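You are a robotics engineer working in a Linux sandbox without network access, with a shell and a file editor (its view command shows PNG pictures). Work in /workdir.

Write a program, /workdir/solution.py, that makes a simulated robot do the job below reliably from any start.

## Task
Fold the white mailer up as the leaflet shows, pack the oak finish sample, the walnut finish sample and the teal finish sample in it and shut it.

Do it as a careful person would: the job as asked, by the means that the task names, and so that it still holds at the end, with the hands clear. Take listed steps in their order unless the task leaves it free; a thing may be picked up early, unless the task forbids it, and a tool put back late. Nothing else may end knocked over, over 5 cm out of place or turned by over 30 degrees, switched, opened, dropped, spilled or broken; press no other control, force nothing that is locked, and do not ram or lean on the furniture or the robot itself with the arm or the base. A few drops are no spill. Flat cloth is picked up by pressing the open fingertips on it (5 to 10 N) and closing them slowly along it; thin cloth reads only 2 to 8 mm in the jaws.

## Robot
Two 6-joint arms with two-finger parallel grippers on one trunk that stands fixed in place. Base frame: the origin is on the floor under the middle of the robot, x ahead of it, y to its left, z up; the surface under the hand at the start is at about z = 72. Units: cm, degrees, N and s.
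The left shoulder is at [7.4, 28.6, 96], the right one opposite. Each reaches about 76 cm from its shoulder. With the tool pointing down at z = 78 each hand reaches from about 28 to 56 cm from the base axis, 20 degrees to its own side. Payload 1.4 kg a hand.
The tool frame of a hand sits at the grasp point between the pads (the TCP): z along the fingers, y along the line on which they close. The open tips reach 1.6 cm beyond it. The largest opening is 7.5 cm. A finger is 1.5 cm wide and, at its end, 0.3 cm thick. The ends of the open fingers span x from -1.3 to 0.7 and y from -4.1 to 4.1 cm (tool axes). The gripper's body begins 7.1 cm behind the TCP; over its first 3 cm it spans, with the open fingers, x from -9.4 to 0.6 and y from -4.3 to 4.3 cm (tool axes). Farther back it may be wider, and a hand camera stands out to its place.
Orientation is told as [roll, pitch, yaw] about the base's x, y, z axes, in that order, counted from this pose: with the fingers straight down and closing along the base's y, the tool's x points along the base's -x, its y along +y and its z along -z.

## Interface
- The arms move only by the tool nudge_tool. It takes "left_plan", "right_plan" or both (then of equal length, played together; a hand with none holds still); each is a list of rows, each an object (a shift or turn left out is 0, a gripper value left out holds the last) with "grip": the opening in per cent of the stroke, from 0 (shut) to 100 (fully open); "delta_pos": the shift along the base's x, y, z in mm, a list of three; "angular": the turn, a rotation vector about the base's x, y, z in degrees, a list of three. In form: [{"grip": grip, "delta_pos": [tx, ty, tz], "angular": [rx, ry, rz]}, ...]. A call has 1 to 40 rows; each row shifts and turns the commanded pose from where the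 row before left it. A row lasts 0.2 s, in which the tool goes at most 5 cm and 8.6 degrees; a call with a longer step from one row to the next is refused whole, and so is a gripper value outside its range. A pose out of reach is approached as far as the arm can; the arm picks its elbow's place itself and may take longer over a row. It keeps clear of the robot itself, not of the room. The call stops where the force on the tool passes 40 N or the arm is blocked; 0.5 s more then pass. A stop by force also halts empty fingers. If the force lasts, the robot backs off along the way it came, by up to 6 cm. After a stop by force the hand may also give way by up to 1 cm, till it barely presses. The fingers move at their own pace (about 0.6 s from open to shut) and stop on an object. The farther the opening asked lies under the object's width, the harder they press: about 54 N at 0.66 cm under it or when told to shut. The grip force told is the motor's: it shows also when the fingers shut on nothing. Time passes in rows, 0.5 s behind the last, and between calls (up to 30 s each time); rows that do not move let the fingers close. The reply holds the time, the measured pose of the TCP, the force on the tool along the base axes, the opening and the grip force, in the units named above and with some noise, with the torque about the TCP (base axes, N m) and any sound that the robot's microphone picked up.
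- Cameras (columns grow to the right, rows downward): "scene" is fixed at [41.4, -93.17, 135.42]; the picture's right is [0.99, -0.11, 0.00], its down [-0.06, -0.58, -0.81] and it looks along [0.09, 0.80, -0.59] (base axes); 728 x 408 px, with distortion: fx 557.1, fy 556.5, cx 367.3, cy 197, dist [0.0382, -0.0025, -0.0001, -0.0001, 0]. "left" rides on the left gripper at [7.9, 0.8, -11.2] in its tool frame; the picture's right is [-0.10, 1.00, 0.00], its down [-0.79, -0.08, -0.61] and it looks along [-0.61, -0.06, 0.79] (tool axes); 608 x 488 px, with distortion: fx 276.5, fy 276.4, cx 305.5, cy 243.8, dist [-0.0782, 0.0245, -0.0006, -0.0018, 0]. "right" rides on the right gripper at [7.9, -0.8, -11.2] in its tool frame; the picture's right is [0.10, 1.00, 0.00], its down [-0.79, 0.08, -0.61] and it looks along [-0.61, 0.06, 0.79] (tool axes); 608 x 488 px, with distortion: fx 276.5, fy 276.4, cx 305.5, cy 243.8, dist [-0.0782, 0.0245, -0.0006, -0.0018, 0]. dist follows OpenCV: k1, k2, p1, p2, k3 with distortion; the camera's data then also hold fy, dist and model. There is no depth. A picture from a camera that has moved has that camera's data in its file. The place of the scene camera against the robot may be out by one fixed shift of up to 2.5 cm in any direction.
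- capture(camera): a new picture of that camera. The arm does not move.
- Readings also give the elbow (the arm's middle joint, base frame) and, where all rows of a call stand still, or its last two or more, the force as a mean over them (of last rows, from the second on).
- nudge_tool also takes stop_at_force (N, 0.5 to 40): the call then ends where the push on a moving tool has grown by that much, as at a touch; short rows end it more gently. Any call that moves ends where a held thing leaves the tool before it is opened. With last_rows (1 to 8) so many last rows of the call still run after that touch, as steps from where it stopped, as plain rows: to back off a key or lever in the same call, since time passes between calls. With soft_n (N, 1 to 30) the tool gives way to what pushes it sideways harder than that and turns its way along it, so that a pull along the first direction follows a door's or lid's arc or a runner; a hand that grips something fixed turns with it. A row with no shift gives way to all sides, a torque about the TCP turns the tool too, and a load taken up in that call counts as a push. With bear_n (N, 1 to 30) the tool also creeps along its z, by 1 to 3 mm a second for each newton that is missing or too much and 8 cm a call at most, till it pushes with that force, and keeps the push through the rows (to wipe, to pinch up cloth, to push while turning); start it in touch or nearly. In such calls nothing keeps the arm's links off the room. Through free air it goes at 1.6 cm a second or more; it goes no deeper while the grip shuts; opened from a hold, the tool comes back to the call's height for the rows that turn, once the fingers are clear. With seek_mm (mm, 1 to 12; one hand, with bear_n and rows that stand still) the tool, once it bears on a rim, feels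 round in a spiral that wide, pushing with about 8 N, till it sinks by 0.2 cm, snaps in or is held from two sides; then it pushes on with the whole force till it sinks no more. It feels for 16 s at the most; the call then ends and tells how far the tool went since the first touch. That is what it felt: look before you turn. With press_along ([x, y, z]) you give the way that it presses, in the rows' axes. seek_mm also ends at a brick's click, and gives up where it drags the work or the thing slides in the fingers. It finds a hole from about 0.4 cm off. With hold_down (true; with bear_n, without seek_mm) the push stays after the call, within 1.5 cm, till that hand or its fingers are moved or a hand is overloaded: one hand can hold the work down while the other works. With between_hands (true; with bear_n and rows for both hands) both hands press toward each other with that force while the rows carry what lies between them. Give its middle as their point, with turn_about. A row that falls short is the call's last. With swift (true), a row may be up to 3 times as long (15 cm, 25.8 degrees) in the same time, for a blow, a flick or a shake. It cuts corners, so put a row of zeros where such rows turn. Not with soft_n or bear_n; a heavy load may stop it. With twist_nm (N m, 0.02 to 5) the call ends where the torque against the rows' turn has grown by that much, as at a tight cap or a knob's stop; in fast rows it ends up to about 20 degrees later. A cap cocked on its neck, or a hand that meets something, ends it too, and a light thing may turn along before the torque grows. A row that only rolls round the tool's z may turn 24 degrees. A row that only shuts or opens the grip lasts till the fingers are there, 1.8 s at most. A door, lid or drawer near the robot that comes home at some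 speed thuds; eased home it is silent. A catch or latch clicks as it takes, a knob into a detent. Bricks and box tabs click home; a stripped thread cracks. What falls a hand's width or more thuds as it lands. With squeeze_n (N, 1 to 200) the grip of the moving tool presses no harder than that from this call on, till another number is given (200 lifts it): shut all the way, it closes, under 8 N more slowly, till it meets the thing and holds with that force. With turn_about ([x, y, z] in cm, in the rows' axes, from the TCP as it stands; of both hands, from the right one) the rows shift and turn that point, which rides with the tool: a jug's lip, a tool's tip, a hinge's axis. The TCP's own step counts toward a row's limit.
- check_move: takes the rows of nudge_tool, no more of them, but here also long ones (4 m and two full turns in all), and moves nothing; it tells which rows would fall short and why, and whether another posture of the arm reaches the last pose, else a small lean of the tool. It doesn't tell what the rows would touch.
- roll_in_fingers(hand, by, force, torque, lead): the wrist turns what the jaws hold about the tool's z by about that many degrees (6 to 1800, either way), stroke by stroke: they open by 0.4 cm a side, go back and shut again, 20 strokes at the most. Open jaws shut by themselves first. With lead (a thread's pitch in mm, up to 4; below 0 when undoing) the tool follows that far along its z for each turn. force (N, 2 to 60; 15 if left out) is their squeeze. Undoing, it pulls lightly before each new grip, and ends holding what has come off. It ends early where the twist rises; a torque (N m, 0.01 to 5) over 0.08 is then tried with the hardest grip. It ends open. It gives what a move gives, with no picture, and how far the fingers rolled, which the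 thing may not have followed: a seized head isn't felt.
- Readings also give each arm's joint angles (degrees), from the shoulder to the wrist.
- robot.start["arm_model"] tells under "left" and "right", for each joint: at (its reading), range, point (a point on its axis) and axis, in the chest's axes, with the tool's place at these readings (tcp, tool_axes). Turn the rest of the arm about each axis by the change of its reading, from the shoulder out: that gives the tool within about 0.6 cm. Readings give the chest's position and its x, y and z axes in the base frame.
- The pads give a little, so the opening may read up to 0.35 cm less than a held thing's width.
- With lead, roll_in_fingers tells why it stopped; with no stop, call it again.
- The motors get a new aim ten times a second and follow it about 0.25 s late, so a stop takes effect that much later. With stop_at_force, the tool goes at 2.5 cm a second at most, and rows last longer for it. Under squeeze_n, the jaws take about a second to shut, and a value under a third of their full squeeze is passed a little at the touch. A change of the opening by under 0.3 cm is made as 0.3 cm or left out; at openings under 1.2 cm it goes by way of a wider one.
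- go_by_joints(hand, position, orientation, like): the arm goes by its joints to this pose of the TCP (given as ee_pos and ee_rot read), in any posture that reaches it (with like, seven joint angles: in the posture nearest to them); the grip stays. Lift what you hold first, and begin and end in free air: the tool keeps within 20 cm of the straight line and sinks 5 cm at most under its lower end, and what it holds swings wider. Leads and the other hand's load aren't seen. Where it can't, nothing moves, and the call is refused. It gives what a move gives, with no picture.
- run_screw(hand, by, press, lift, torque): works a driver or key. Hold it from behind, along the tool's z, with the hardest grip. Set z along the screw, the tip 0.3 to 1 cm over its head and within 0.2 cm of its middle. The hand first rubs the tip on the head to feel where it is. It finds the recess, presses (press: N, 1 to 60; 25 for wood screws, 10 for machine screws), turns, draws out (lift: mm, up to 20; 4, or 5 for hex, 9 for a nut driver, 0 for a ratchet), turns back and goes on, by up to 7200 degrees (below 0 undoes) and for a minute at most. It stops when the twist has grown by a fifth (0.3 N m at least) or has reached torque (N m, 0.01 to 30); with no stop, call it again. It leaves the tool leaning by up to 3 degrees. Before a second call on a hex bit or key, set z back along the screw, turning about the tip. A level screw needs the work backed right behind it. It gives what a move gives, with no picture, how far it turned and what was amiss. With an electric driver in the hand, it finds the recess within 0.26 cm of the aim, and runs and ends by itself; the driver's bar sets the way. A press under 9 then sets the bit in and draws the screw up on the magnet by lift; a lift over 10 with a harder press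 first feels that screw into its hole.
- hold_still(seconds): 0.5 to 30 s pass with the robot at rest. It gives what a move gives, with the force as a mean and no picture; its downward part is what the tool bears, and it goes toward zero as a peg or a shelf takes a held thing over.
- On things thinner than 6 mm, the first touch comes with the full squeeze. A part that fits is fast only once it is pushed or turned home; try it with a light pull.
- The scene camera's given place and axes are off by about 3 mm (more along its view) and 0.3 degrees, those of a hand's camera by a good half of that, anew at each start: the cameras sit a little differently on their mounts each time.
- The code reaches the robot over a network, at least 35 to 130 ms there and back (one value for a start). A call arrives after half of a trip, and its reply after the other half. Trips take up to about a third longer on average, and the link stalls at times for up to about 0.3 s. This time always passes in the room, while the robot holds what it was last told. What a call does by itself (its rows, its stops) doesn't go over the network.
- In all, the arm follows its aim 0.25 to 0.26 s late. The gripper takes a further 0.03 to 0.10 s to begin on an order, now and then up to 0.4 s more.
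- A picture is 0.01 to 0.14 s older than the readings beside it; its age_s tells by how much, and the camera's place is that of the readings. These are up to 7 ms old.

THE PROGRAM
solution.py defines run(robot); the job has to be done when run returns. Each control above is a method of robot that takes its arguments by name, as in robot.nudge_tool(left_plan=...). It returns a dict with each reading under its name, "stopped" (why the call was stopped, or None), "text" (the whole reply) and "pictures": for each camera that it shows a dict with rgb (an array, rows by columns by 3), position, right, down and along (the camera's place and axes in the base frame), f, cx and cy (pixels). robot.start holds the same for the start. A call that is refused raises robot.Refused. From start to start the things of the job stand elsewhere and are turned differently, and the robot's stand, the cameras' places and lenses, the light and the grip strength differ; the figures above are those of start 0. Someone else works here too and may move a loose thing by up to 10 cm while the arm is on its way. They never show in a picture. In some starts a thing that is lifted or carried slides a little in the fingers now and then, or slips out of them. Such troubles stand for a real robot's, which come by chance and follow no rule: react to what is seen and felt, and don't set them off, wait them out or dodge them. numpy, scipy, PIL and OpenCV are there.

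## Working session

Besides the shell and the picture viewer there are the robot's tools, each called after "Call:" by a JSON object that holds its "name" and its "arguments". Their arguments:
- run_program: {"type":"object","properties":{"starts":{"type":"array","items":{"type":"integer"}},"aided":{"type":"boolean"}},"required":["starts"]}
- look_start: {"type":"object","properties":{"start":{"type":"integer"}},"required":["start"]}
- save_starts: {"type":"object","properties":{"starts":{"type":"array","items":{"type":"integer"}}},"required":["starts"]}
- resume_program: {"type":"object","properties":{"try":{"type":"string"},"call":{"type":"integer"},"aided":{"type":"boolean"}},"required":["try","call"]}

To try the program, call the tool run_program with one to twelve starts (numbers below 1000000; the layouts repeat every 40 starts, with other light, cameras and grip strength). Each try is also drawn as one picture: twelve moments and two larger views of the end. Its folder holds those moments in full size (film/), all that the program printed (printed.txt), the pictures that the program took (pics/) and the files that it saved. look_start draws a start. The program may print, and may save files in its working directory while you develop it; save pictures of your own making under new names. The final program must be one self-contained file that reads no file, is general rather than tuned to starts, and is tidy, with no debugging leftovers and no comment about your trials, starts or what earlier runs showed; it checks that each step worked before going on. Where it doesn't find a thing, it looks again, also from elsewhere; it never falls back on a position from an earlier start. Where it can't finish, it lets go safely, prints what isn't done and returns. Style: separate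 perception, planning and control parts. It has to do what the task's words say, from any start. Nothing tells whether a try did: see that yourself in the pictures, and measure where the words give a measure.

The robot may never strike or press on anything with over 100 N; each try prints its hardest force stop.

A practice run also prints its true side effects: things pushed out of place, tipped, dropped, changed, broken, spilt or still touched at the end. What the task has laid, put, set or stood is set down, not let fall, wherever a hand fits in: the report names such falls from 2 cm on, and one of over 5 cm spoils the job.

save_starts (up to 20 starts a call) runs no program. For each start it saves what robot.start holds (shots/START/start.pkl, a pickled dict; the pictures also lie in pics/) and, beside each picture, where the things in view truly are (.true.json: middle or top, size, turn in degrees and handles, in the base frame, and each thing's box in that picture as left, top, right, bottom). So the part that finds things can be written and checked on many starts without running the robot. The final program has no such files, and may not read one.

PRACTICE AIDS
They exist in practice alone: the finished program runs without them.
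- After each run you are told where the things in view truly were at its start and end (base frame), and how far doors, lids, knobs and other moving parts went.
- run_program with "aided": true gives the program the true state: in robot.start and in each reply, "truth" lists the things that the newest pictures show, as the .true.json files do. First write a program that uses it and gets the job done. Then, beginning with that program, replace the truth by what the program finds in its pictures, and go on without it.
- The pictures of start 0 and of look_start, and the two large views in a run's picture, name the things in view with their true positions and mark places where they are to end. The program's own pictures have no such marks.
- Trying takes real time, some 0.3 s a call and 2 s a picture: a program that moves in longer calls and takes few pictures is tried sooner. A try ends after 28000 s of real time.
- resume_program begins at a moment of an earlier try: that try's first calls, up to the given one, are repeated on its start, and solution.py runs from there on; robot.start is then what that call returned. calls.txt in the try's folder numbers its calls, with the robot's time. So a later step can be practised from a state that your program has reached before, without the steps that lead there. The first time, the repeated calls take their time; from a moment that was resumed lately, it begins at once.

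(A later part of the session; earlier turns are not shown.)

```bash
cd /workdir && cat src/c_perception.py
```

```text
# ---------------------------------------------------------------- perception

class View:
    """A picture without lens distortion, with maps of what tells card from plywood."""

    def __init__(self, picture):
        self.focal = vec(picture["f"], picture.get("fy", picture["f"]))
        self.centre = vec(picture["cx"], picture["cy"])
        lens = np.array([[self.focal[0], 0, self.centre[0]], [0, self.focal[1], self.centre[1]], Z])
        self.rgb = cv2.undistort(np.asarray(picture["rgb"]), lens, np.array(picture.get("dist", np.zeros(5)), float))
        axes = np.c_[picture["right"], picture["down"], picture["along"]]
        self.read_pose = pose(Rotation.from_matrix(axes).as_matrix(), picture["position"])
        self.log = np.log(cv2.GaussianBlur(self.rgb.astype(np.float32), (0, 0), 0.6) + 8)
        self.blue = self.log[..., 2] - self.log[..., 0]
        self.light = np.ascontiguousarray(self.log[..., 1])
        bright = np.percentile(self.light, 90)
        dark = cv2.morphologyEx((self.light < bright - 1.3).astype(np.uint8), cv2.MORPH_OPEN, np.ones((7, 7)))
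        self.clear = 1 - cv2.dilate(dark, np.ones((7, 7))).astype(np.float32)
        self.wood = np.percentile(self.blue[self.light > bright - 0.55], 25)
        self.card = np.clip((self.blue - self.wood - 0.05) / 0.07, 0, 1)

    def hide(self, points):
        """Leaves out what a convex body, given in the camera's frame, covers."""
        ahead = points[points[:, 2] > 1]
        if len(ahead) > 2:
            hull = cv2.convexHull(np.round(self.pixels(ahead)).astype(np.int32))
            cv2.fillConvexPoly(self.clear, hull, 0)
            cv2.polylines(self.clear, [hull], True, 0, 9)

    def pixels(self, points):
        return points[..., :2] / np.maximum(points[..., 2:], 0.1) * self.focal + self.centre

    def rays(self, pixels):
        return np.c_[(pixels - self.centre) / self.focal, np.ones(len(pixels))]

    @staticmethod
    def read(image, pixels):
        return cv2.remap(image, pixels.astype(np.float32), None, cv2.INTER_LINEAR)

    def profiles(self, image, pixels, normals, radius):
        """Values of a map on a line through each pixel, averaged a little sideways."""
        line = pixels[:, None] + np.arange(-radius, radius + 1)[:, None] * normals[:, None]
        side = (normals[:, ::-1] * (1, -1))[:, None]
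        return sum(self.read(image, line + k * side) for k in (-1.5, 0, 1.5)) / 3

    def card_ends(self, rim, radius):
        """How surely the card ends at each step along the normals of a predicted rim."""
        blue, light, card, clear = (self.profiles(image, rim.pixels, rim.normals, radius + 4)
                                    for image in (self.blue, self.light, self.card, self.clear))

        def at(values, k):
            return values[:, 4 + k:values.shape[1] - 4 + k]

        warmer = sum(w * (at(blue, -k) - at(blue, k)) for k, w in ((1, 0.4), (2, 0.35), (3, 0.25)))
        darker = at(light, -1) - at(light, 1)
        step = np.where(rim.cut[:, None], darker, abs(darker)) * np.clip(warmer / 0.04, 0, 1)
        clear = at(clear, 0) > 0.99
        return np.maximum(warmer + 0.3 * step, 0), np.maximum(at(card, -2), at(card, -4)) * clear, clear[:, radius]


def sample_name(colour):
    """The sample that has this colour (logarithmic, against its white label), if any."""
    red, green, blue = colour
    if max(red, green) - min(red, blue) > 0.25:
        return "teal" if green > red + 0.2 else "walnut" if green < -0.75 else "oak"
    return None


def sample_at(view, top):
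    pixels = view.pixels(apply(top, block(np.linspace(-2.8, 2.8, 29), np.linspace(-2, 2, 21), [0])))[None]
    colours = view.read(view.log, pixels)[0]
    return sample_name(np.median(colours, axis=0) - np.percentile(colours, 93, axis=0))


def find_samples(view, plane, span):
    """The samples whose tops lie in a plane (its pose in the camera's frame), within `span` of
    its origin. They are found by their white labels and told apart by their colours."""
    def disc(size):
        return cv2.getStructuringElement(cv2.MORPH_ELLIPSE, (size, size))

    def colours(centre, axes, alongs, acrosses):
        spots = centre + np.array([(a, b) for a in alongs for b in acrosses]) @ axes
        return view.read(view.log, view.pixels(apply(plane, np.c_[spots, np.zeros(len(spots))]))[None])[0]

    scale = 8
    grid = np.arange(-span, span, 1 / scale)
    spots = np.stack(np.meshgrid(grid, grid, [0]), -1)[:, :, 0]
    white = view.read(view.log, view.pixels(apply(plane, spots))).min(2)
    white = cv2.morphologyEx(white, cv2.MORPH_CLOSE, disc(7))
    excess = cv2.morphologyEx(white, cv2.MORPH_TOPHAT, disc(23))
    _, patches, stats, _ = cv2.connectedComponentsWithStats((excess > 0.36).astype(np.uint8))
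    found = {}
    for i in np.flatnonzero(abs(stats[:, 4] / scale ** 2 - 11) < 6):
        patch = patches == i
        points = spots[patch & (white > np.percentile(white[patch], 75) - 0.33)][:, :2]
        centre = points.mean(0)
        variances, axes = np.linalg.eigh(np.cov(points.T))
        axes = axes.T[::-1]
        if (abs(np.sqrt(12 * variances[::-1]) - LABEL) > (0.75, 0.5)).any():
            continue
        alongs = np.linspace(-3.2, 3.2, 9)
        own = np.median(colours(centre, axes, (-3.4, -3.1, 3.1, 3.4), (-0.5, 0, 0.5)), axis=0)
        unlike = [abs(colours(centre, axes, alongs, k * vec(1.9, 2.4, 2.9, 3.3)) - own).mean() for k in (1, -1)]
        name = sample_name(own - np.percentile(colours(centre, axes, alongs / 1.5, (-0.5, 0, 0.5)), 85, axis=0))
        if name and min(unlike) < 0.15:
            centre = centre + axes[1] * LABEL_OFFSET * np.sign(unlike[1] - unlike[0])
            found[name] = np.r_[centre, np.degrees(np.arctan2(axes[0, 1], axes[0, 0]))]
    return found


Rim = namedtuple("Rim", "panels points pixels normals cut")


def cast(poses, rays):
    """Depth at which each camera ray meets the mailer, and whether that spot is white."""
    depth, white = np.full(len(rays), np.inf), np.zeros(len(rays), bool)
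    for panel, T in zip(PANELS.values(), poses):
        normals = panel.normals @ T[:3, :3].T
        slope = rays @ normals.T + 1e-9
        reach = (panel.offsets + normals @ T[:3, 3]) / slope
        entry = np.where(slope < 0, reach, -np.inf)
        near = entry.max(1)
        hit = (near < np.where(slope > 0, reach, np.inf).min(1)) & (near > 0) & (near < depth)
        depth[hit], white[hit] = near[hit], panel.white[entry[hit].argmax(1)]
    return depth, white


def placed(poses, panels, points):
    return np.einsum("nij,nj->ni", poses[panels, :3, :3], points) + poses[panels, :3, 3]


def predict_rim(view, poses):
    """Points at which white card should border on a cut edge or on what lies behind.
    `poses` are the panels' in the camera's frame; the normals point away from the white."""
    rim = np.vstack([panel.rim for panel in PANELS.values()])
    panels = np.concatenate([[i] * len(panel.rim) for i, panel in enumerate(PANELS.values())])
    points = placed(poses, panels, rim[:, :3])
    pixels = view.pixels(points)
    along = view.pixels(placed(poses, panels, rim[:, :3] + 0.7 * rim[:, 3:])) - pixels
    spacing = np.linalg.norm(along, axis=1)
    keep = (points[:, 2] > 4) & (spacing > 1.5) & (abs(pixels - view.centre) < view.centre - 8).all(1)
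    panels, rim, points, pixels = panels[keep], rim[keep], points[keep], pixels[keep]
    normals = (along[keep] / spacing[keep, None])[:, ::-1] * (1, -1)
    offsets = vec(-2.5, -0.4, 0.4, 1.8)[:, None, None]
    hit, white = (a.reshape(4, -1) for a in cast(poses, view.rays((pixels + offsets * normals).reshape(-1, 2))))
    flip = white[2]
    border = np.where(flip, white[3] & ~white[1] & ~white[0], white[0] & white[1] & ~white[3])
    keep = border & (np.minimum(hit[1], hit[2]) > points[:, 2] - 0.35)
    cut = np.isfinite(np.where(flip, hit[0], hit[3]))
    normals[flip] *= -1
    eye, spots = inverse(poses[0])[:3, 3], apply(inverse(poses[0]), points)
    behind = eye + (spots - eye) * (eye[2] / np.maximum(eye[2] - spots[:, 2], 1e-3))[:, None]
    foot = (spots[:, 2] < 0.4) & (poses[panels, :3, 2] @ poses[0, :3, 2] < 0.5)
    keep &= cut | ((np.linalg.norm(behind, axis=1) < 45) & ~foot)
    return Rim(panels[keep], rim[keep, :3], pixels[keep], normals[keep], cut[keep])


def rim_support(view, rim, tolerance):
    """For each rim point: 1 if the picture shows it, -1 if not, 0 if it is hidden."""
    if not len(rim.pixels):
        return np.zeros(0)
    drop, card, clear = view.card_ends(rim, tolerance)
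    return np.where((drop * card).max(1) > 0.055, 1, -1) * clear


def merit(support):
    """A rim point that is missing says more than one that is there, which it may be by chance."""
    return (support > 0).sum() - 2.5 * (support < 0).sum()


class Tracker:
    """Keeps the mailer's place and crease angles and both arms' errors, as a Kalman
    filter fed by fits of the mailer's model to the hand cameras' pictures."""

    SCATTER = vec(0.08, 0.08, 0.08, 0.15, 0.15, 0.15, 0.05, 0.3, 0.3)   # of camera and base, per picture
    SLOT = {LEFT: np.arange(3, 21), RIGHT: np.arange(21, 39)}

    def __init__(self, start):
        chest = np.array(start["chest position"], float)
        self.arms = {s: Arm(start["arm_model"][name], chest) for s, name in NAME.items()}
        self.mounts = {s: inverse(self.arms[s].tool) @ View(start["pictures"][name]).read_pose
                       for s, name in NAME.items()}
        self.state = np.r_[40, 12, 0, Arm.ERROR, Arm.ERROR]
        self.covariance = np.diag(np.r_[0, 0, 0, Arm.SPREAD, Arm.SPREAD] ** 2)
        self.angles = dict.fromkeys(PANELS, 0.0)

    @property
    def place(self):
        return self.state[:3].copy()

    def error(self, s):
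        return self.state[self.SLOT[s]]

    def expect(self, place, shift, turn):
        """The mailer should now be at `place`, give or take so much."""
        self.state[:3] = place
        self.covariance[:3, :3] += np.diag(vec(shift, shift, turn) ** 2)

    def joints_of(self, s, view, near):
        """Joint angles at a picture, with the sag under the arm's weight."""
        joints = self.arms[s].solve(view.read_pose @ inverse(self.mounts[s]), near)
        return joints + self.arms[s].sag(joints)

    def camera(self, s, joints, error):
        return self.arms[s].true_tool(joints, error) @ self.mounts[s] @ small_move(error[12:])

    def search(self, view, camera, angles, shift, turn):
        """Likely places of the mailer within `shift` and `turn` of where it is thought to be."""
        poses = np.array(list(panel_poses(angles).values()))
        eye = inverse(on_table(self.place)) @ camera
        aloft = pose(rot(X, 180), (8, 0, 45))
        if max(angles.values()) > 15:
            aloft = eye.copy()
            ahead = unit(vec(2, 0, 4) - eye[:3, 3])
            across = unit(np.cross(ahead, eye[:3, 1] + 0.01))
            aloft[:3, :3] = np.c_[-across, np.cross(across, ahead), ahead]
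        seen = inverse(aloft) @ poses
        rim = predict_rim(view, seen)
        depth = placed(seen, rim.panels, rim.points)[:, 2:]
        step = rim.normals * view.focal / depth
        outer = view.rays(rim.pixels + step)
        free = np.flatnonzero(np.isinf(cast(seen, outer)[0]))[::2]
        probes = np.vstack([apply(aloft, (rays * depth)[free]) for rays in (view.rays(rim.pixels - step), outer)])
        card = cv2.GaussianBlur((2 * view.card - 1) * view.clear, (0, 0), 3)
        grid = np.arange(-shift, shift + 0.1, max(1, shift / 16))
        shifts = np.stack(np.meshgrid(grid, grid, [0]), -1).reshape(-1, 3)
        found, back = [], inverse(camera)
        for heading in self.place[2] + np.arange(-turn, turn + 0.1, max(4, turn / 30)):
            points = apply(back @ on_table((*self.place[:2], heading)), probes)
            values = view.read(card, view.pixels(points + (shifts @ back[:3, :3].T)[:, None]))
            inside, outside = np.split(values, 2, axis=1)
            scores = np.minimum(inside, -outside).sum(1) + 0.25 * (inside - outside).sum(1)
            found.append((scores.max(), np.r_[self.place[:2] + shifts[scores.argmax(), :2], heading]))
        return [place for _, place in sorted(found, key=lambda entry: -entry[0])]

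    def scan(self, view, base, angles, name, choices):
        """The angle of one crease that the picture bears out best."""
        scores = [merit(rim_support(view, predict_rim(view, base @ np.array(list(
            panel_poses({**angles, name: choice}).values()))), 3)) for choice in choices]
        return float(choices[np.argmax(np.convolve(np.pad(scores, 1, "edge"), (1, 3, 1), "valid"))])

    def fit(self, s, view, joints, place, angles, loose):
        """Fits the model to a picture, beginning at `place` and `angles`; `loose` gives the
        spread of the creases that may be off. Returns None if too little is in view."""
        own, count = np.r_[0:3, self.SLOT[s]], len(self.state)
        prior = np.r_[self.state, np.zeros(9), [angles[name] for name in loose]]
        covariance = np.diag(np.r_[np.zeros(count), self.SCATTER, list(loose.values())] ** 2)
        covariance[:count, :count] = self.covariance
        information = np.linalg.inv(covariance)
        active = np.r_[own, count:len(prior)]

        def base_at(v):
            camera = self.camera(s, joints, v[self.SLOT[s]]) @ small_move(v[count:count + 6])
            return inverse(camera) @ on_table(v) @ small_move(np.r_[0, 0, v[count + 6:count + 9], 0])

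        def folds_at(v):
            return np.array(list(panel_poses({**angles, **dict(zip(loose, v[count + 9:]))}).values()))

        value, spread = np.r_[place, prior[3:]], covariance
        for shrink in (1, 0.6, 0.35, 0.2, 0.1, 0.05):
            base, folds = base_at(value), folds_at(value)
            rim = predict_rim(view, base @ folds)
            if len(rim.pixels) < 12:
                return None
            J = np.zeros((len(rim.pixels), len(prior)))
            for i in active:
                nudged = value + 0.01 * (np.arange(len(prior)) == i)
                poses = base_at(nudged) @ folds if i < count + 9 else base @ folds_at(nudged)
                J[:, i] = ((view.pixels(placed(poses, rim.panels, rim.points)) - rim.pixels) * rim.normals).sum(1) * 100
            doubt = np.clip(np.sqrt(((J @ covariance) * J).sum(1)), 0, 22) * shrink
            radius = int(2 * doubt.max() + 5)
            drop, card, clear = view.card_ends(rim, radius)
            strength = np.minimum(drop, 0.2) * card * (drop >= np.roll(drop, 1, 1)) * (drop > np.roll(drop, -1, 1))
            strength[:, [0, -1]] = 0
            noise = np.hypot(0.7, 0.06 * view.focal[0] / placed(base @ folds, rim.panels, rim.points)[:, 2])
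            step, rows = np.zeros(len(prior)), np.arange(len(J))
            for narrow in (1, 0.8, 0.6, 0.45):
                width = np.hypot(1.5 * noise, 1.5 * narrow * doubt)
                off = np.arange(-radius, radius + 1) - (J @ step)[:, None]
                pick = np.clip((strength * np.exp(-0.5 * (off / width[:, None]) ** 2)).argmax(1), 1, 2 * radius - 1)
                before, peak, after = (drop[rows, pick + k] for k in (-1, 0, 1))
                miss = pick - radius + np.clip(0.5 * (before - after) / np.minimum(before - 2 * peak + after, -1e-6), -1, 1)
                weight = (strength[rows, pick] > 0.05) * clear / (1 + ((miss - J @ step) / width) ** 2) ** 2
                weight /= (2 * noise) ** 2 + (0.7 * narrow * doubt) ** 2
                spread = np.linalg.inv(information + J.T @ (J * weight[:, None]))
                step = spread @ (J.T @ (weight * miss) + information @ (prior - value))
            value = value + step
        rim = predict_rim(view, base_at(value) @ folds_at(value))
        support = rim_support(view, rim, 1)
        return Fit(value[:count], spread[:count, :count], {**angles, **dict(zip(loose, value[count + 9:]))},
                   rim, support, base_at(value))

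    def accept(self, fit):
        self.state, self.covariance, self.angles = fit[:3]


class Fit(namedtuple("Fit", "state covariance angles rim support base")):
    def share(self, *names):
        """How much of the predicted rim (of these panels) the picture shows."""
        chosen = [i for i, name in enumerate(PANELS) if name in names or not names]
        support = self.support[np.isin(self.rim.panels, chosen)]
        return (support > 0).sum() / (abs(support).sum() + 2)

    @property
    def score(self):
        return self.support.sum()
```

```bash
cd /workdir && cat src/d_control.py src/e_plan.py
```

```text
# ---------------------------------------------------------------- control

DOWN = np.diag([-1.0, 1, -1])


def tilted(yaw=0, to_x=0, to_y=0):
    """Fingers down and turned by `yaw`; the wrist then leans toward +x and +y."""
    return turned(vec(-to_y, to_x, 0)) @ rot(Z, yaw) @ DOWN


def leaning(angle, way, yaw):
    """The wrist leans by `angle` toward the compass direction `way`, from which `yaw` counts."""
    c, s = cos_sin(way)
    return tilted(way + yaw, angle * c, angle * s)


class Target(namedtuple("Target", "pose opening force point")):
    """Where a tool should truly be, how far open, and with what force it presses on `point`."""

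    def moved(self, T):
        return Target(T @ self.pose, self.opening, T[:3, :3] @ self.force, apply(T, self.point))

    def shifted(self, shift):
        return self.moved(pose(p=shift))

    def drawn_back(self, distance):
        return self.shifted(-distance * self.pose[:3, 2])

    def pressing(self, force):
        return self._replace(force=force + np.zeros(3))

    def opened(self, opening):
        return self._replace(opening=opening)


def spot_at(spot, point, attitude, opening=0):
    """Target that puts a spot of the tool at `point`."""
    return Target(pose(attitude, point - attitude @ spot), opening, np.zeros(3), np.array(point, float))


def tip_at(point, attitude, opening=0, finger=(0, 0, 0)):
    """Target that puts the fingertips at `point`, or the one that lies toward `finger`."""
    return spot_at(TIP + np.sign(attitude[:, 1] @ finger) * opening / 2 * Y, point, attitude, opening)


class Hands:
    """Moves the tools to true poses, given in the mailer's frame unless another is named."""

    def __init__(self, robot, tracker):
        self.robot, self.tracker, self.reply = robot, tracker, robot.start
        self.command = {s: self.read_pose(s) for s in NAME}
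        self.grip = {s: self.opening(s) for s in NAME}
        self.target = {s: self.stance(s, WORLD) for s in NAME}
        self.clicks = 0

    @property
    def frame(self):
        return on_table(self.tracker.place)

    def read_pose(self, s):
        turn = Rotation.from_euler("xyz", self.reply[f"{NAME[s]}_ee_rot"], degrees=True)
        return pose(turn.as_matrix() @ DOWN, self.reply[f"{NAME[s]}_ee_pos"])

    def read_joints(self, s):
        return np.array(self.reply[f"{NAME[s]}_joint angles"], float)[Arm.JOINTS]

    def opening(self, s):
        return self.reply[f"{NAME[s]}_opening"]

    def flex(self, s):
        """How far the load bends each joint behind its motor."""
        arm, joints = self.tracker.arms[s], self.read_joints(s)
        return -arm.FLEX * arm.STIFFNESS * np.radians(arm.solve(self.command[s], joints) - joints)

    def tool(self, s, frame=None):
        """Where the tool truly is."""
        arm, joints = self.tracker.arms[s], self.read_joints(s)
        true = arm.true_tool(joints + arm.sag(joints) + self.flex(s), self.tracker.error(s))
        return inverse(self.frame if frame is None else frame) @ true

    def tip(self, s, frame=None):
        return apply(self.tool(s, frame), TIP)

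    def stance(self, s, frame=None):
        """A target at which the tool stays where it is, without a load."""
        tool = self.tool(s, frame)
        return Target(tool, self.grip[s], np.zeros(3), tool[:3, 3])

    def aimed(self, s):
        """The tool's last target."""
        return self.target[s].moved(inverse(self.frame))

    def move(self, paths, step=3.5, turn=8, wait=0, frame=None, **options):
        """Plays a target or a list of them for each hand, at most `step` cm and `turn` degrees a row."""
        frame = self.frame if frame is None else frame
        paths = {s: [target.moved(frame) for target in (path if isinstance(path, list) else [path])]
                 for s, path in paths.items()}
        self.target.update({s: path[-1] for s, path in paths.items()})
        for _ in range(3):
            if self.play(self.rows(paths, step, turn, wait), options):
                return
            paths = {s: [target] for s, target in self.target.items()}
        raise Trouble("a move was cut short again and again")

    def rows(self, paths, step, turn, wait):
        rows, joints = {s: [] for s in paths}, {s: self.read_joints(s) for s in paths}
        for i in range(max(map(len, paths.values()))):
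            legs = {}
            for s, path in paths.items():
                goal, opening, force, point = path[min(i, len(path) - 1)]
                command, joints[s] = self.tracker.arms[s].aim(goal, force, point, joints[s], self.tracker.error(s))
                legs[s] = (command[:3, 3] - self.command[s][:3, 3],
                           turn_vector(command[:3, :3] @ self.command[s][:3, :3].T), self.grip[s], opening)
                self.command[s], self.grip[s] = command, opening
            count = int(np.ceil(max(max(np.linalg.norm(shift) / step, np.linalg.norm(spin) / turn, 1)
                                    for shift, spin, _, _ in legs.values())))
            for s, (shift, spin, before, after) in legs.items():
                notches = max(1, min(count, int(abs(after - before) / 0.4)))
                grips = before + (after - before) * np.ceil(np.arange(1, count + 1) * notches / count) / notches
                rows[s] += [{"delta_pos": (shift * 10 / count).tolist(), "angular": (spin / count).tolist(),
                             "grip": float(np.clip(grip / 0.075, 0, 100))} for grip in grips]
        return {s: plan + [{"delta_pos": [0, 0, 0]}] * wait for s, plan in rows.items()}

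    def play(self, rows, options):
        """Returns False if the call ended only because something left the jaws."""
        for first in range(0, max(map(len, rows.values())), 40):
            plans = {f"{NAME[s]}_plan": plan[first:first + 40] for s, plan in rows.items()}
            self.reply = self.robot.nudge_tool(**plans, **options)
            text, stopped = self.reply["text"], self.reply["stopped"]
            self.clicks += text.count("click")
            if stopped or "short by" in text:
                for s in NAME if stopped else rows:
                    self.command[s] = self.read_pose(s)
                if "left the tool" in text:
                    return False
                raise Trouble(stopped or "a pose was out of reach")
        return True

    def settle(self, s):
        """At rest in free air a tool reads its command, but for friction; a stop leaves the command uncertain."""
        read, command = self.read_pose(s), self.command[s]
        shift, turn = (read - command)[:3, 3], turn_vector(read[:3, :3] @ command[:3, :3].T)
        self.command[s] = pose(turned(turn - 0.7 * np.clip(turn, -0.7, 0.7)) @ command[:3, :3],
                               command[:3, 3] + shift - 0.7 * np.clip(shift, -0.3, 0.3))

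    def dwell(self, seconds):
        self.reply = self.robot.hold_still(seconds=seconds)

    def unwind(self, s, target):
        """Goes to a target by the joints' own way, which never crosses the end of a range."""
        arm, error = self.tracker.arms[s], self.tracker.error(s)
        goal = target.moved(self.frame)
        end = arm.aim(goal.pose, goal.force, goal.point, arm.zero, error)[1]
        tools = [arm.true_tool(joints, error) for joints in np.linspace(self.read_joints(s), end, 6)[1:-1]]
        self.move({s: [Target(T, goal.opening, goal.force, T[:3, 3]) for T in tools] + [goal]}, frame=WORLD, wait=1)

    def press(self, s, target, force):
        """Comes down gently on a spot and bears on it."""
        self.move({s: [target.shifted(6 * Z), target.shifted(1.5 * Z)]})
        self.move({s: [target, target.pressing(-force * Z)]}, step=0.7)

    def swing(self, s, arc, start, end, target_at, forces, stride, behind=0.4, step=1.5):
        """Pushes a flap round its crease, with a force between `forces` that follows how far
        the fingertip has got. Returns the angle reached."""
        angle, force, outward = start, forces[0], 0
        for _ in range(16):
            goal = min(angle + stride, end)
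            push = force * arc.normal((angle + goal) / 2)
            self.move({s: target_at(goal).shifted(outward * arc.along(goal)).pressing(push)}, step=step)
            reached, radius = arc.polar(self.tip(s), behind)
            stalled = force >= forces[1] and reached < angle + 2
            force = np.clip(force + 1.2 * np.radians(goal - reached) * radius, 0, forces[1])
            outward = np.clip(outward + 0.6 * (arc.polar(target_at(reached).point)[1] - radius), -1.5, 1.5)
            angle = reached
            if angle >= end - 3 or stalled:
                break
        return angle


class Eyes:
    """Takes pictures with the hand cameras and keeps the tracker up to date."""

    def __init__(self, robot, tracker, hands):
        self.robot, self.tracker, self.hands = robot, tracker, hands

    def picture(self, s):
        """A view without the hands in it, the arm's joints and the camera's pose."""
        view = View(self.robot.capture(camera=NAME[s])["pictures"][NAME[s]])
        joints = self.tracker.joints_of(s, view, self.hands.read_joints(s)) + self.hands.flex(s)
        camera = self.tracker.camera(s, joints, self.tracker.error(s))
        for hand in NAME:
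            tool = self.hands.tool(hand, camera)
            for shape in hand_shapes(self.hands.opening(hand)):
                view.hide(apply(tool, shape))
        return view, joints, camera

    def look(self, s, loose=None, others=(), shift=12, turn=30):
        """Finds the mailer near where it is thought to be, else within `shift` and `turn`.
        `loose` gives the spreads of the creases to be measured; one with a wide spread may stand
        anywhere. `others` are sets of angles that it may have in place of those expected."""
        tracker, loose = self.tracker, loose or {}
        view, joints, camera = self.picture(s)

        def better(best, place, angles, margin):
            fit = tracker.fit(s, view, joints, place, angles, loose)
            return fit if fit and (not best or merit(fit.support) > merit(best.support) + 5 + margin * abs(best.score)) else best

        best, guesses = None, [{**tracker.angles, **other} for other in ({}, *others)]
        for angles in guesses:
            best = better(best, tracker.place, angles, 0)
        covariance = tracker.covariance.copy()
        if not best or best.share() < 0.72:
            tracker.expect(tracker.place, shift, turn)
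            for angles in guesses:
                for place in tracker.search(view, camera, angles, shift, turn)[:3]:
                    best = better(best, place, angles, 0.15)
        for name in [name for name in loose if loose[name] >= 8 and best]:
            angle = tracker.scan(view, best.base, best.angles, name, range(-45 * name.endswith("ear"), 97, 3))
            if abs(angle - best.angles[name]) > 4:
                best = better(best, best.state[:3], {**best.angles, name: angle}, 0.12)
        tracker.covariance = covariance
        if not best or best.share() < 0.6 or best.score < 25:
            return None
        tracker.accept(best)
        return best

    def samples(self, s, plane, span):
        """The samples whose tops lie in a plane of the robot's frame."""
        view, _, camera = self.picture(s)
        return find_samples(view, inverse(camera) @ plane, span)

    def sample_at(self, s, top):
        """Which sample has its top face at this pose of the robot's frame, if any."""
        view, _, camera = self.picture(s)
        return sample_at(view, inverse(camera) @ top)


# ---------------------------------------------------------------- planning

ramp = np.interp
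ATTEMPTS = 4
AJAR = [{"lid": lid, "tuck": tuck} for lid, tuck in ((82, 95), (70, 100), (52, 57), (32, 60))]
TUCKED = 117       # angle at which the tuck flap passes behind the front wall
SQUARE = 88.3      # angle of the front and the back wall that leaves a side wall most room


class Arc(namedtuple("Arc", "centre out up")):
    """The circle on which a flap turns: it points along `out` when flat, along `up` at 90 degrees."""

    def along(self, angle):
        c, s = cos_sin(angle)
        return c * self.out + s * self.up

    def normal(self, angle):
        return self.along(angle + 90)

    def point(self, angle, radius, behind=0):
        return self.centre + radius * self.along(angle) - behind * self.normal(angle)

    def polar(self, point, behind=0):
        out, up = (point - self.centre) @ self.out, (point - self.centre) @ self.up
        radius = np.hypot(out, up)
        return wrap(np.degrees(np.arctan2(up, out) + behind / radius) - 100) + 100, radius


LID = Arc(vec(5.65, 0, 6.65), Z, -X)


def front_wall_arc(y):
    return Arc(vec(-5.65, y, 0.15), -X, Z)


def back_wall_arc(y):
    return Arc(vec(5.65, y, 0.15), X, Z)


def outline(angles):
    """Points along the edges of all panels."""
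    poses = panel_poses(angles)
    return np.vstack([apply(poses[name], panel.rim[::6, :3]) for name, panel in PANELS.items()])


def footprint(angles):
    """Points of the mailer's outline that are low enough to meet the sample board."""
    points = outline(angles)
    return points[points[:, 2] < 3.5]


def room(points, places, samples):
    """Least distance between points of the mailer, at any of these places, and the sample board."""
    points = np.vstack([apply(on_table(place), points) for place in places])
    gaps = [np.linalg.norm(np.maximum(abs(apply(inverse(on_table(sample)), points))[:, :2] - SAMPLE[:2] / 2, 0),
                           axis=1).min() for sample in samples]
    return min(gaps) - 2.4


def best_site(wish, room_at):
    """The spot nearest to `wish` that leaves room enough, else the one that leaves most."""
    spots = [vec(x, y) for x in np.arange(-3, 3.1, 1.5) for y in np.arange(0, 26, 1.0)]
    spots.sort(key=lambda spot: np.hypot(1.5 * spot[0], spot[1]))
    rooms = []
    for spot in spots:
        rooms.append(room_at(wish + spot))
        if rooms[-1] > 1:
            return wish + spot
    return wish + spots[np.argmax(rooms - 0.05 * np.linalg.norm(spots, axis=1))]


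def plan_stroke(place, goal, samples):
    """Where one two-handed stroke should take the flat blank on its way to `goal`."""
    points = footprint({name: 0 for name in PANELS})
    rest = wrap(goal[2] - place[2] + 60) - 60
    heading = place[2] + rest / np.ceil(abs(rest) / 66 + 1e-6)

    def room_on_the_way(xy):
        return room(points, np.linspace(place, (*xy, heading), 8)[1:], samples)

    if abs(place[0] - goal[0]) < 6.5 and abs(place[1] - goal[1] - 4) < 13:
        site = best_site(goal[:2], room_on_the_way)
        if room_on_the_way(site) > 1 and site[1] < max(place[1], goal[1]) + 12:
            return np.r_[site, heading]
    site = best_site(goal[:2], lambda xy: room(points, np.linspace((*xy, place[2]), (*xy, heading), 6), samples))
    return np.r_[site, place[2]]


Grip = namedtuple("Grip", "site draw")
SAMPLE_GRIP = tip_at(vec(0, 0, 0.65), tilted(0, -35, 0), 7.4)


def sample_grips(arm, error, sample, height):
    """The ways in which an arm can take a sample by its long sides, the best first: the frame
    of the grip, and the shift by which the sample has first to be drawn nearer."""
    heading = wrap(sample[2] - 45, 180) + 45
    across = rot(Z, heading) @ Y
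    way = across * np.sign(across[:2] @ (arm.points[0, :2] - sample[:2]))
    grips = []
    for distance in (0, 4, 7, 10, 13):
        for yaw in (heading, heading - 180):
            site = pose(p=distance * way + height * Z) @ on_table((*sample[:2], yaw))
            goal = site @ SAMPLE_GRIP.pose
            if arm.reach(pose(p=-(0.3 + 0.15 * distance) * way) @ goal, arm.zero, error) is not None:
                grips.append(Grip(site, distance * way))
    return grips


def hand_room(grip, points):
    """Least distance between the hand, with its camera, and these points."""
    local = apply(inverse(grip.site @ SAMPLE_GRIP.pose), points)
    return min(np.linalg.norm(local - np.clip(local, low, high), axis=1).min() for low, high in (
        ((-6.5, -5, -6.3), (0.7, 5, 1.6)), ((-9.6, -5, -28), (0.7, 5, -6.3)), ((0, -3, -14), (10, 3, -9.5))))


def best_grip(grips, points):
    if not grips:
        raise Trouble("a sample lies out of reach")
    return max(grips, key=lambda grip: min(hand_room(grip, points), 2))


def doubts(angles, locked):
    """After a mishap: the creases to measure anew, and other ways in which the mailer may be folded."""
    if len(locked) == 2:
        return {"lid": 8, "tuck": 7}, AJAR + [{"lid": 0}, {"lid": 90, "tuck": 90}]
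    if min(angles["front wall"], angles["back wall"]) < 45:
        shapes = ((0, 0, 0), (12, 0, 0), (0, 63, 10), (0, 63, 83), (0, 80, 83))
        return ({"base": 5, "back wall": 8, "front wall": 7, "lid": 3},
                [dict(zip(("base", "back wall", "front wall"), shape)) for shape in shapes])
    side = NAME[LEFT if locked else RIGHT]
    flap = [f"{side} {part}" for part in ("outer wall", "wall top", "inner wall")]
    loose = {"back wall": 8, "front wall": 7, "lid": 3, **dict.fromkeys([*flap, f"{side} front ear", f"{side} back ear"], 7)}
    return loose, [dict(zip(flap, curl)) for curl in ((0, 0, 0), (45, 0, 0), (45, 15, 25), (50, 45, 62), (90, 80, 99))]


def level_hand(s, swing, lean=65):
    """Lying nearly level, from the side and by `swing` from the front."""
    return rot(Z, s * swing) @ tilted(0, 0, s * lean)


def palm(s, opening, height=7.4):
    """Astride a side wall and leaning to the front, so that the gripper's body bears on its top."""
    return spot_at(vec(0.6, 0, -7.1), vec(-3.8, s * 9.35, height), tilted(0, -47, 0), opening)


def finger_on(point, side, lean, opening):
    """The left jaws close along x and lean to the front; `point` is the lowest corner of the finger on that side."""
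    attitude = rot(Y, -lean) @ tilted(-90, 0, 20)
    return spot_at(TIP + vec(0.65, np.sign(side * attitude[0, 1]) * opening / 2, 0), point, attitude, opening)


def astride(lid, fold):
    """The jaws across the fold between the lid and the tuck flap, with a fingertip on the flap."""
    flap = Arc(LID.point(lid, 11), LID.along(lid), LID.normal(lid))
    return finger_on(flap.point(fold, 4.3, 0.15), -1, max(10, lid - 25), ramp(fold, (80, 110), (6, 4.5)))


def on_lid(lid, force, lean=0, opening=7):
    return finger_on(LID.point(lid, 7.4, 0.15), 1, lean, opening).pressing(force * LID.normal(lid))


BESIDE = tip_at(vec(-2, -17, 9.5), tilted(30, -27, -12))
PACKING_VIEW = tip_at(vec(-5, 17, 17), tilted(-28, -3, 16), 7.5)


def overview(s):
    return tip_at(vec(-7, s * 12, 19), tilted(-s * 15, -3, s * 10), 7.5)
```

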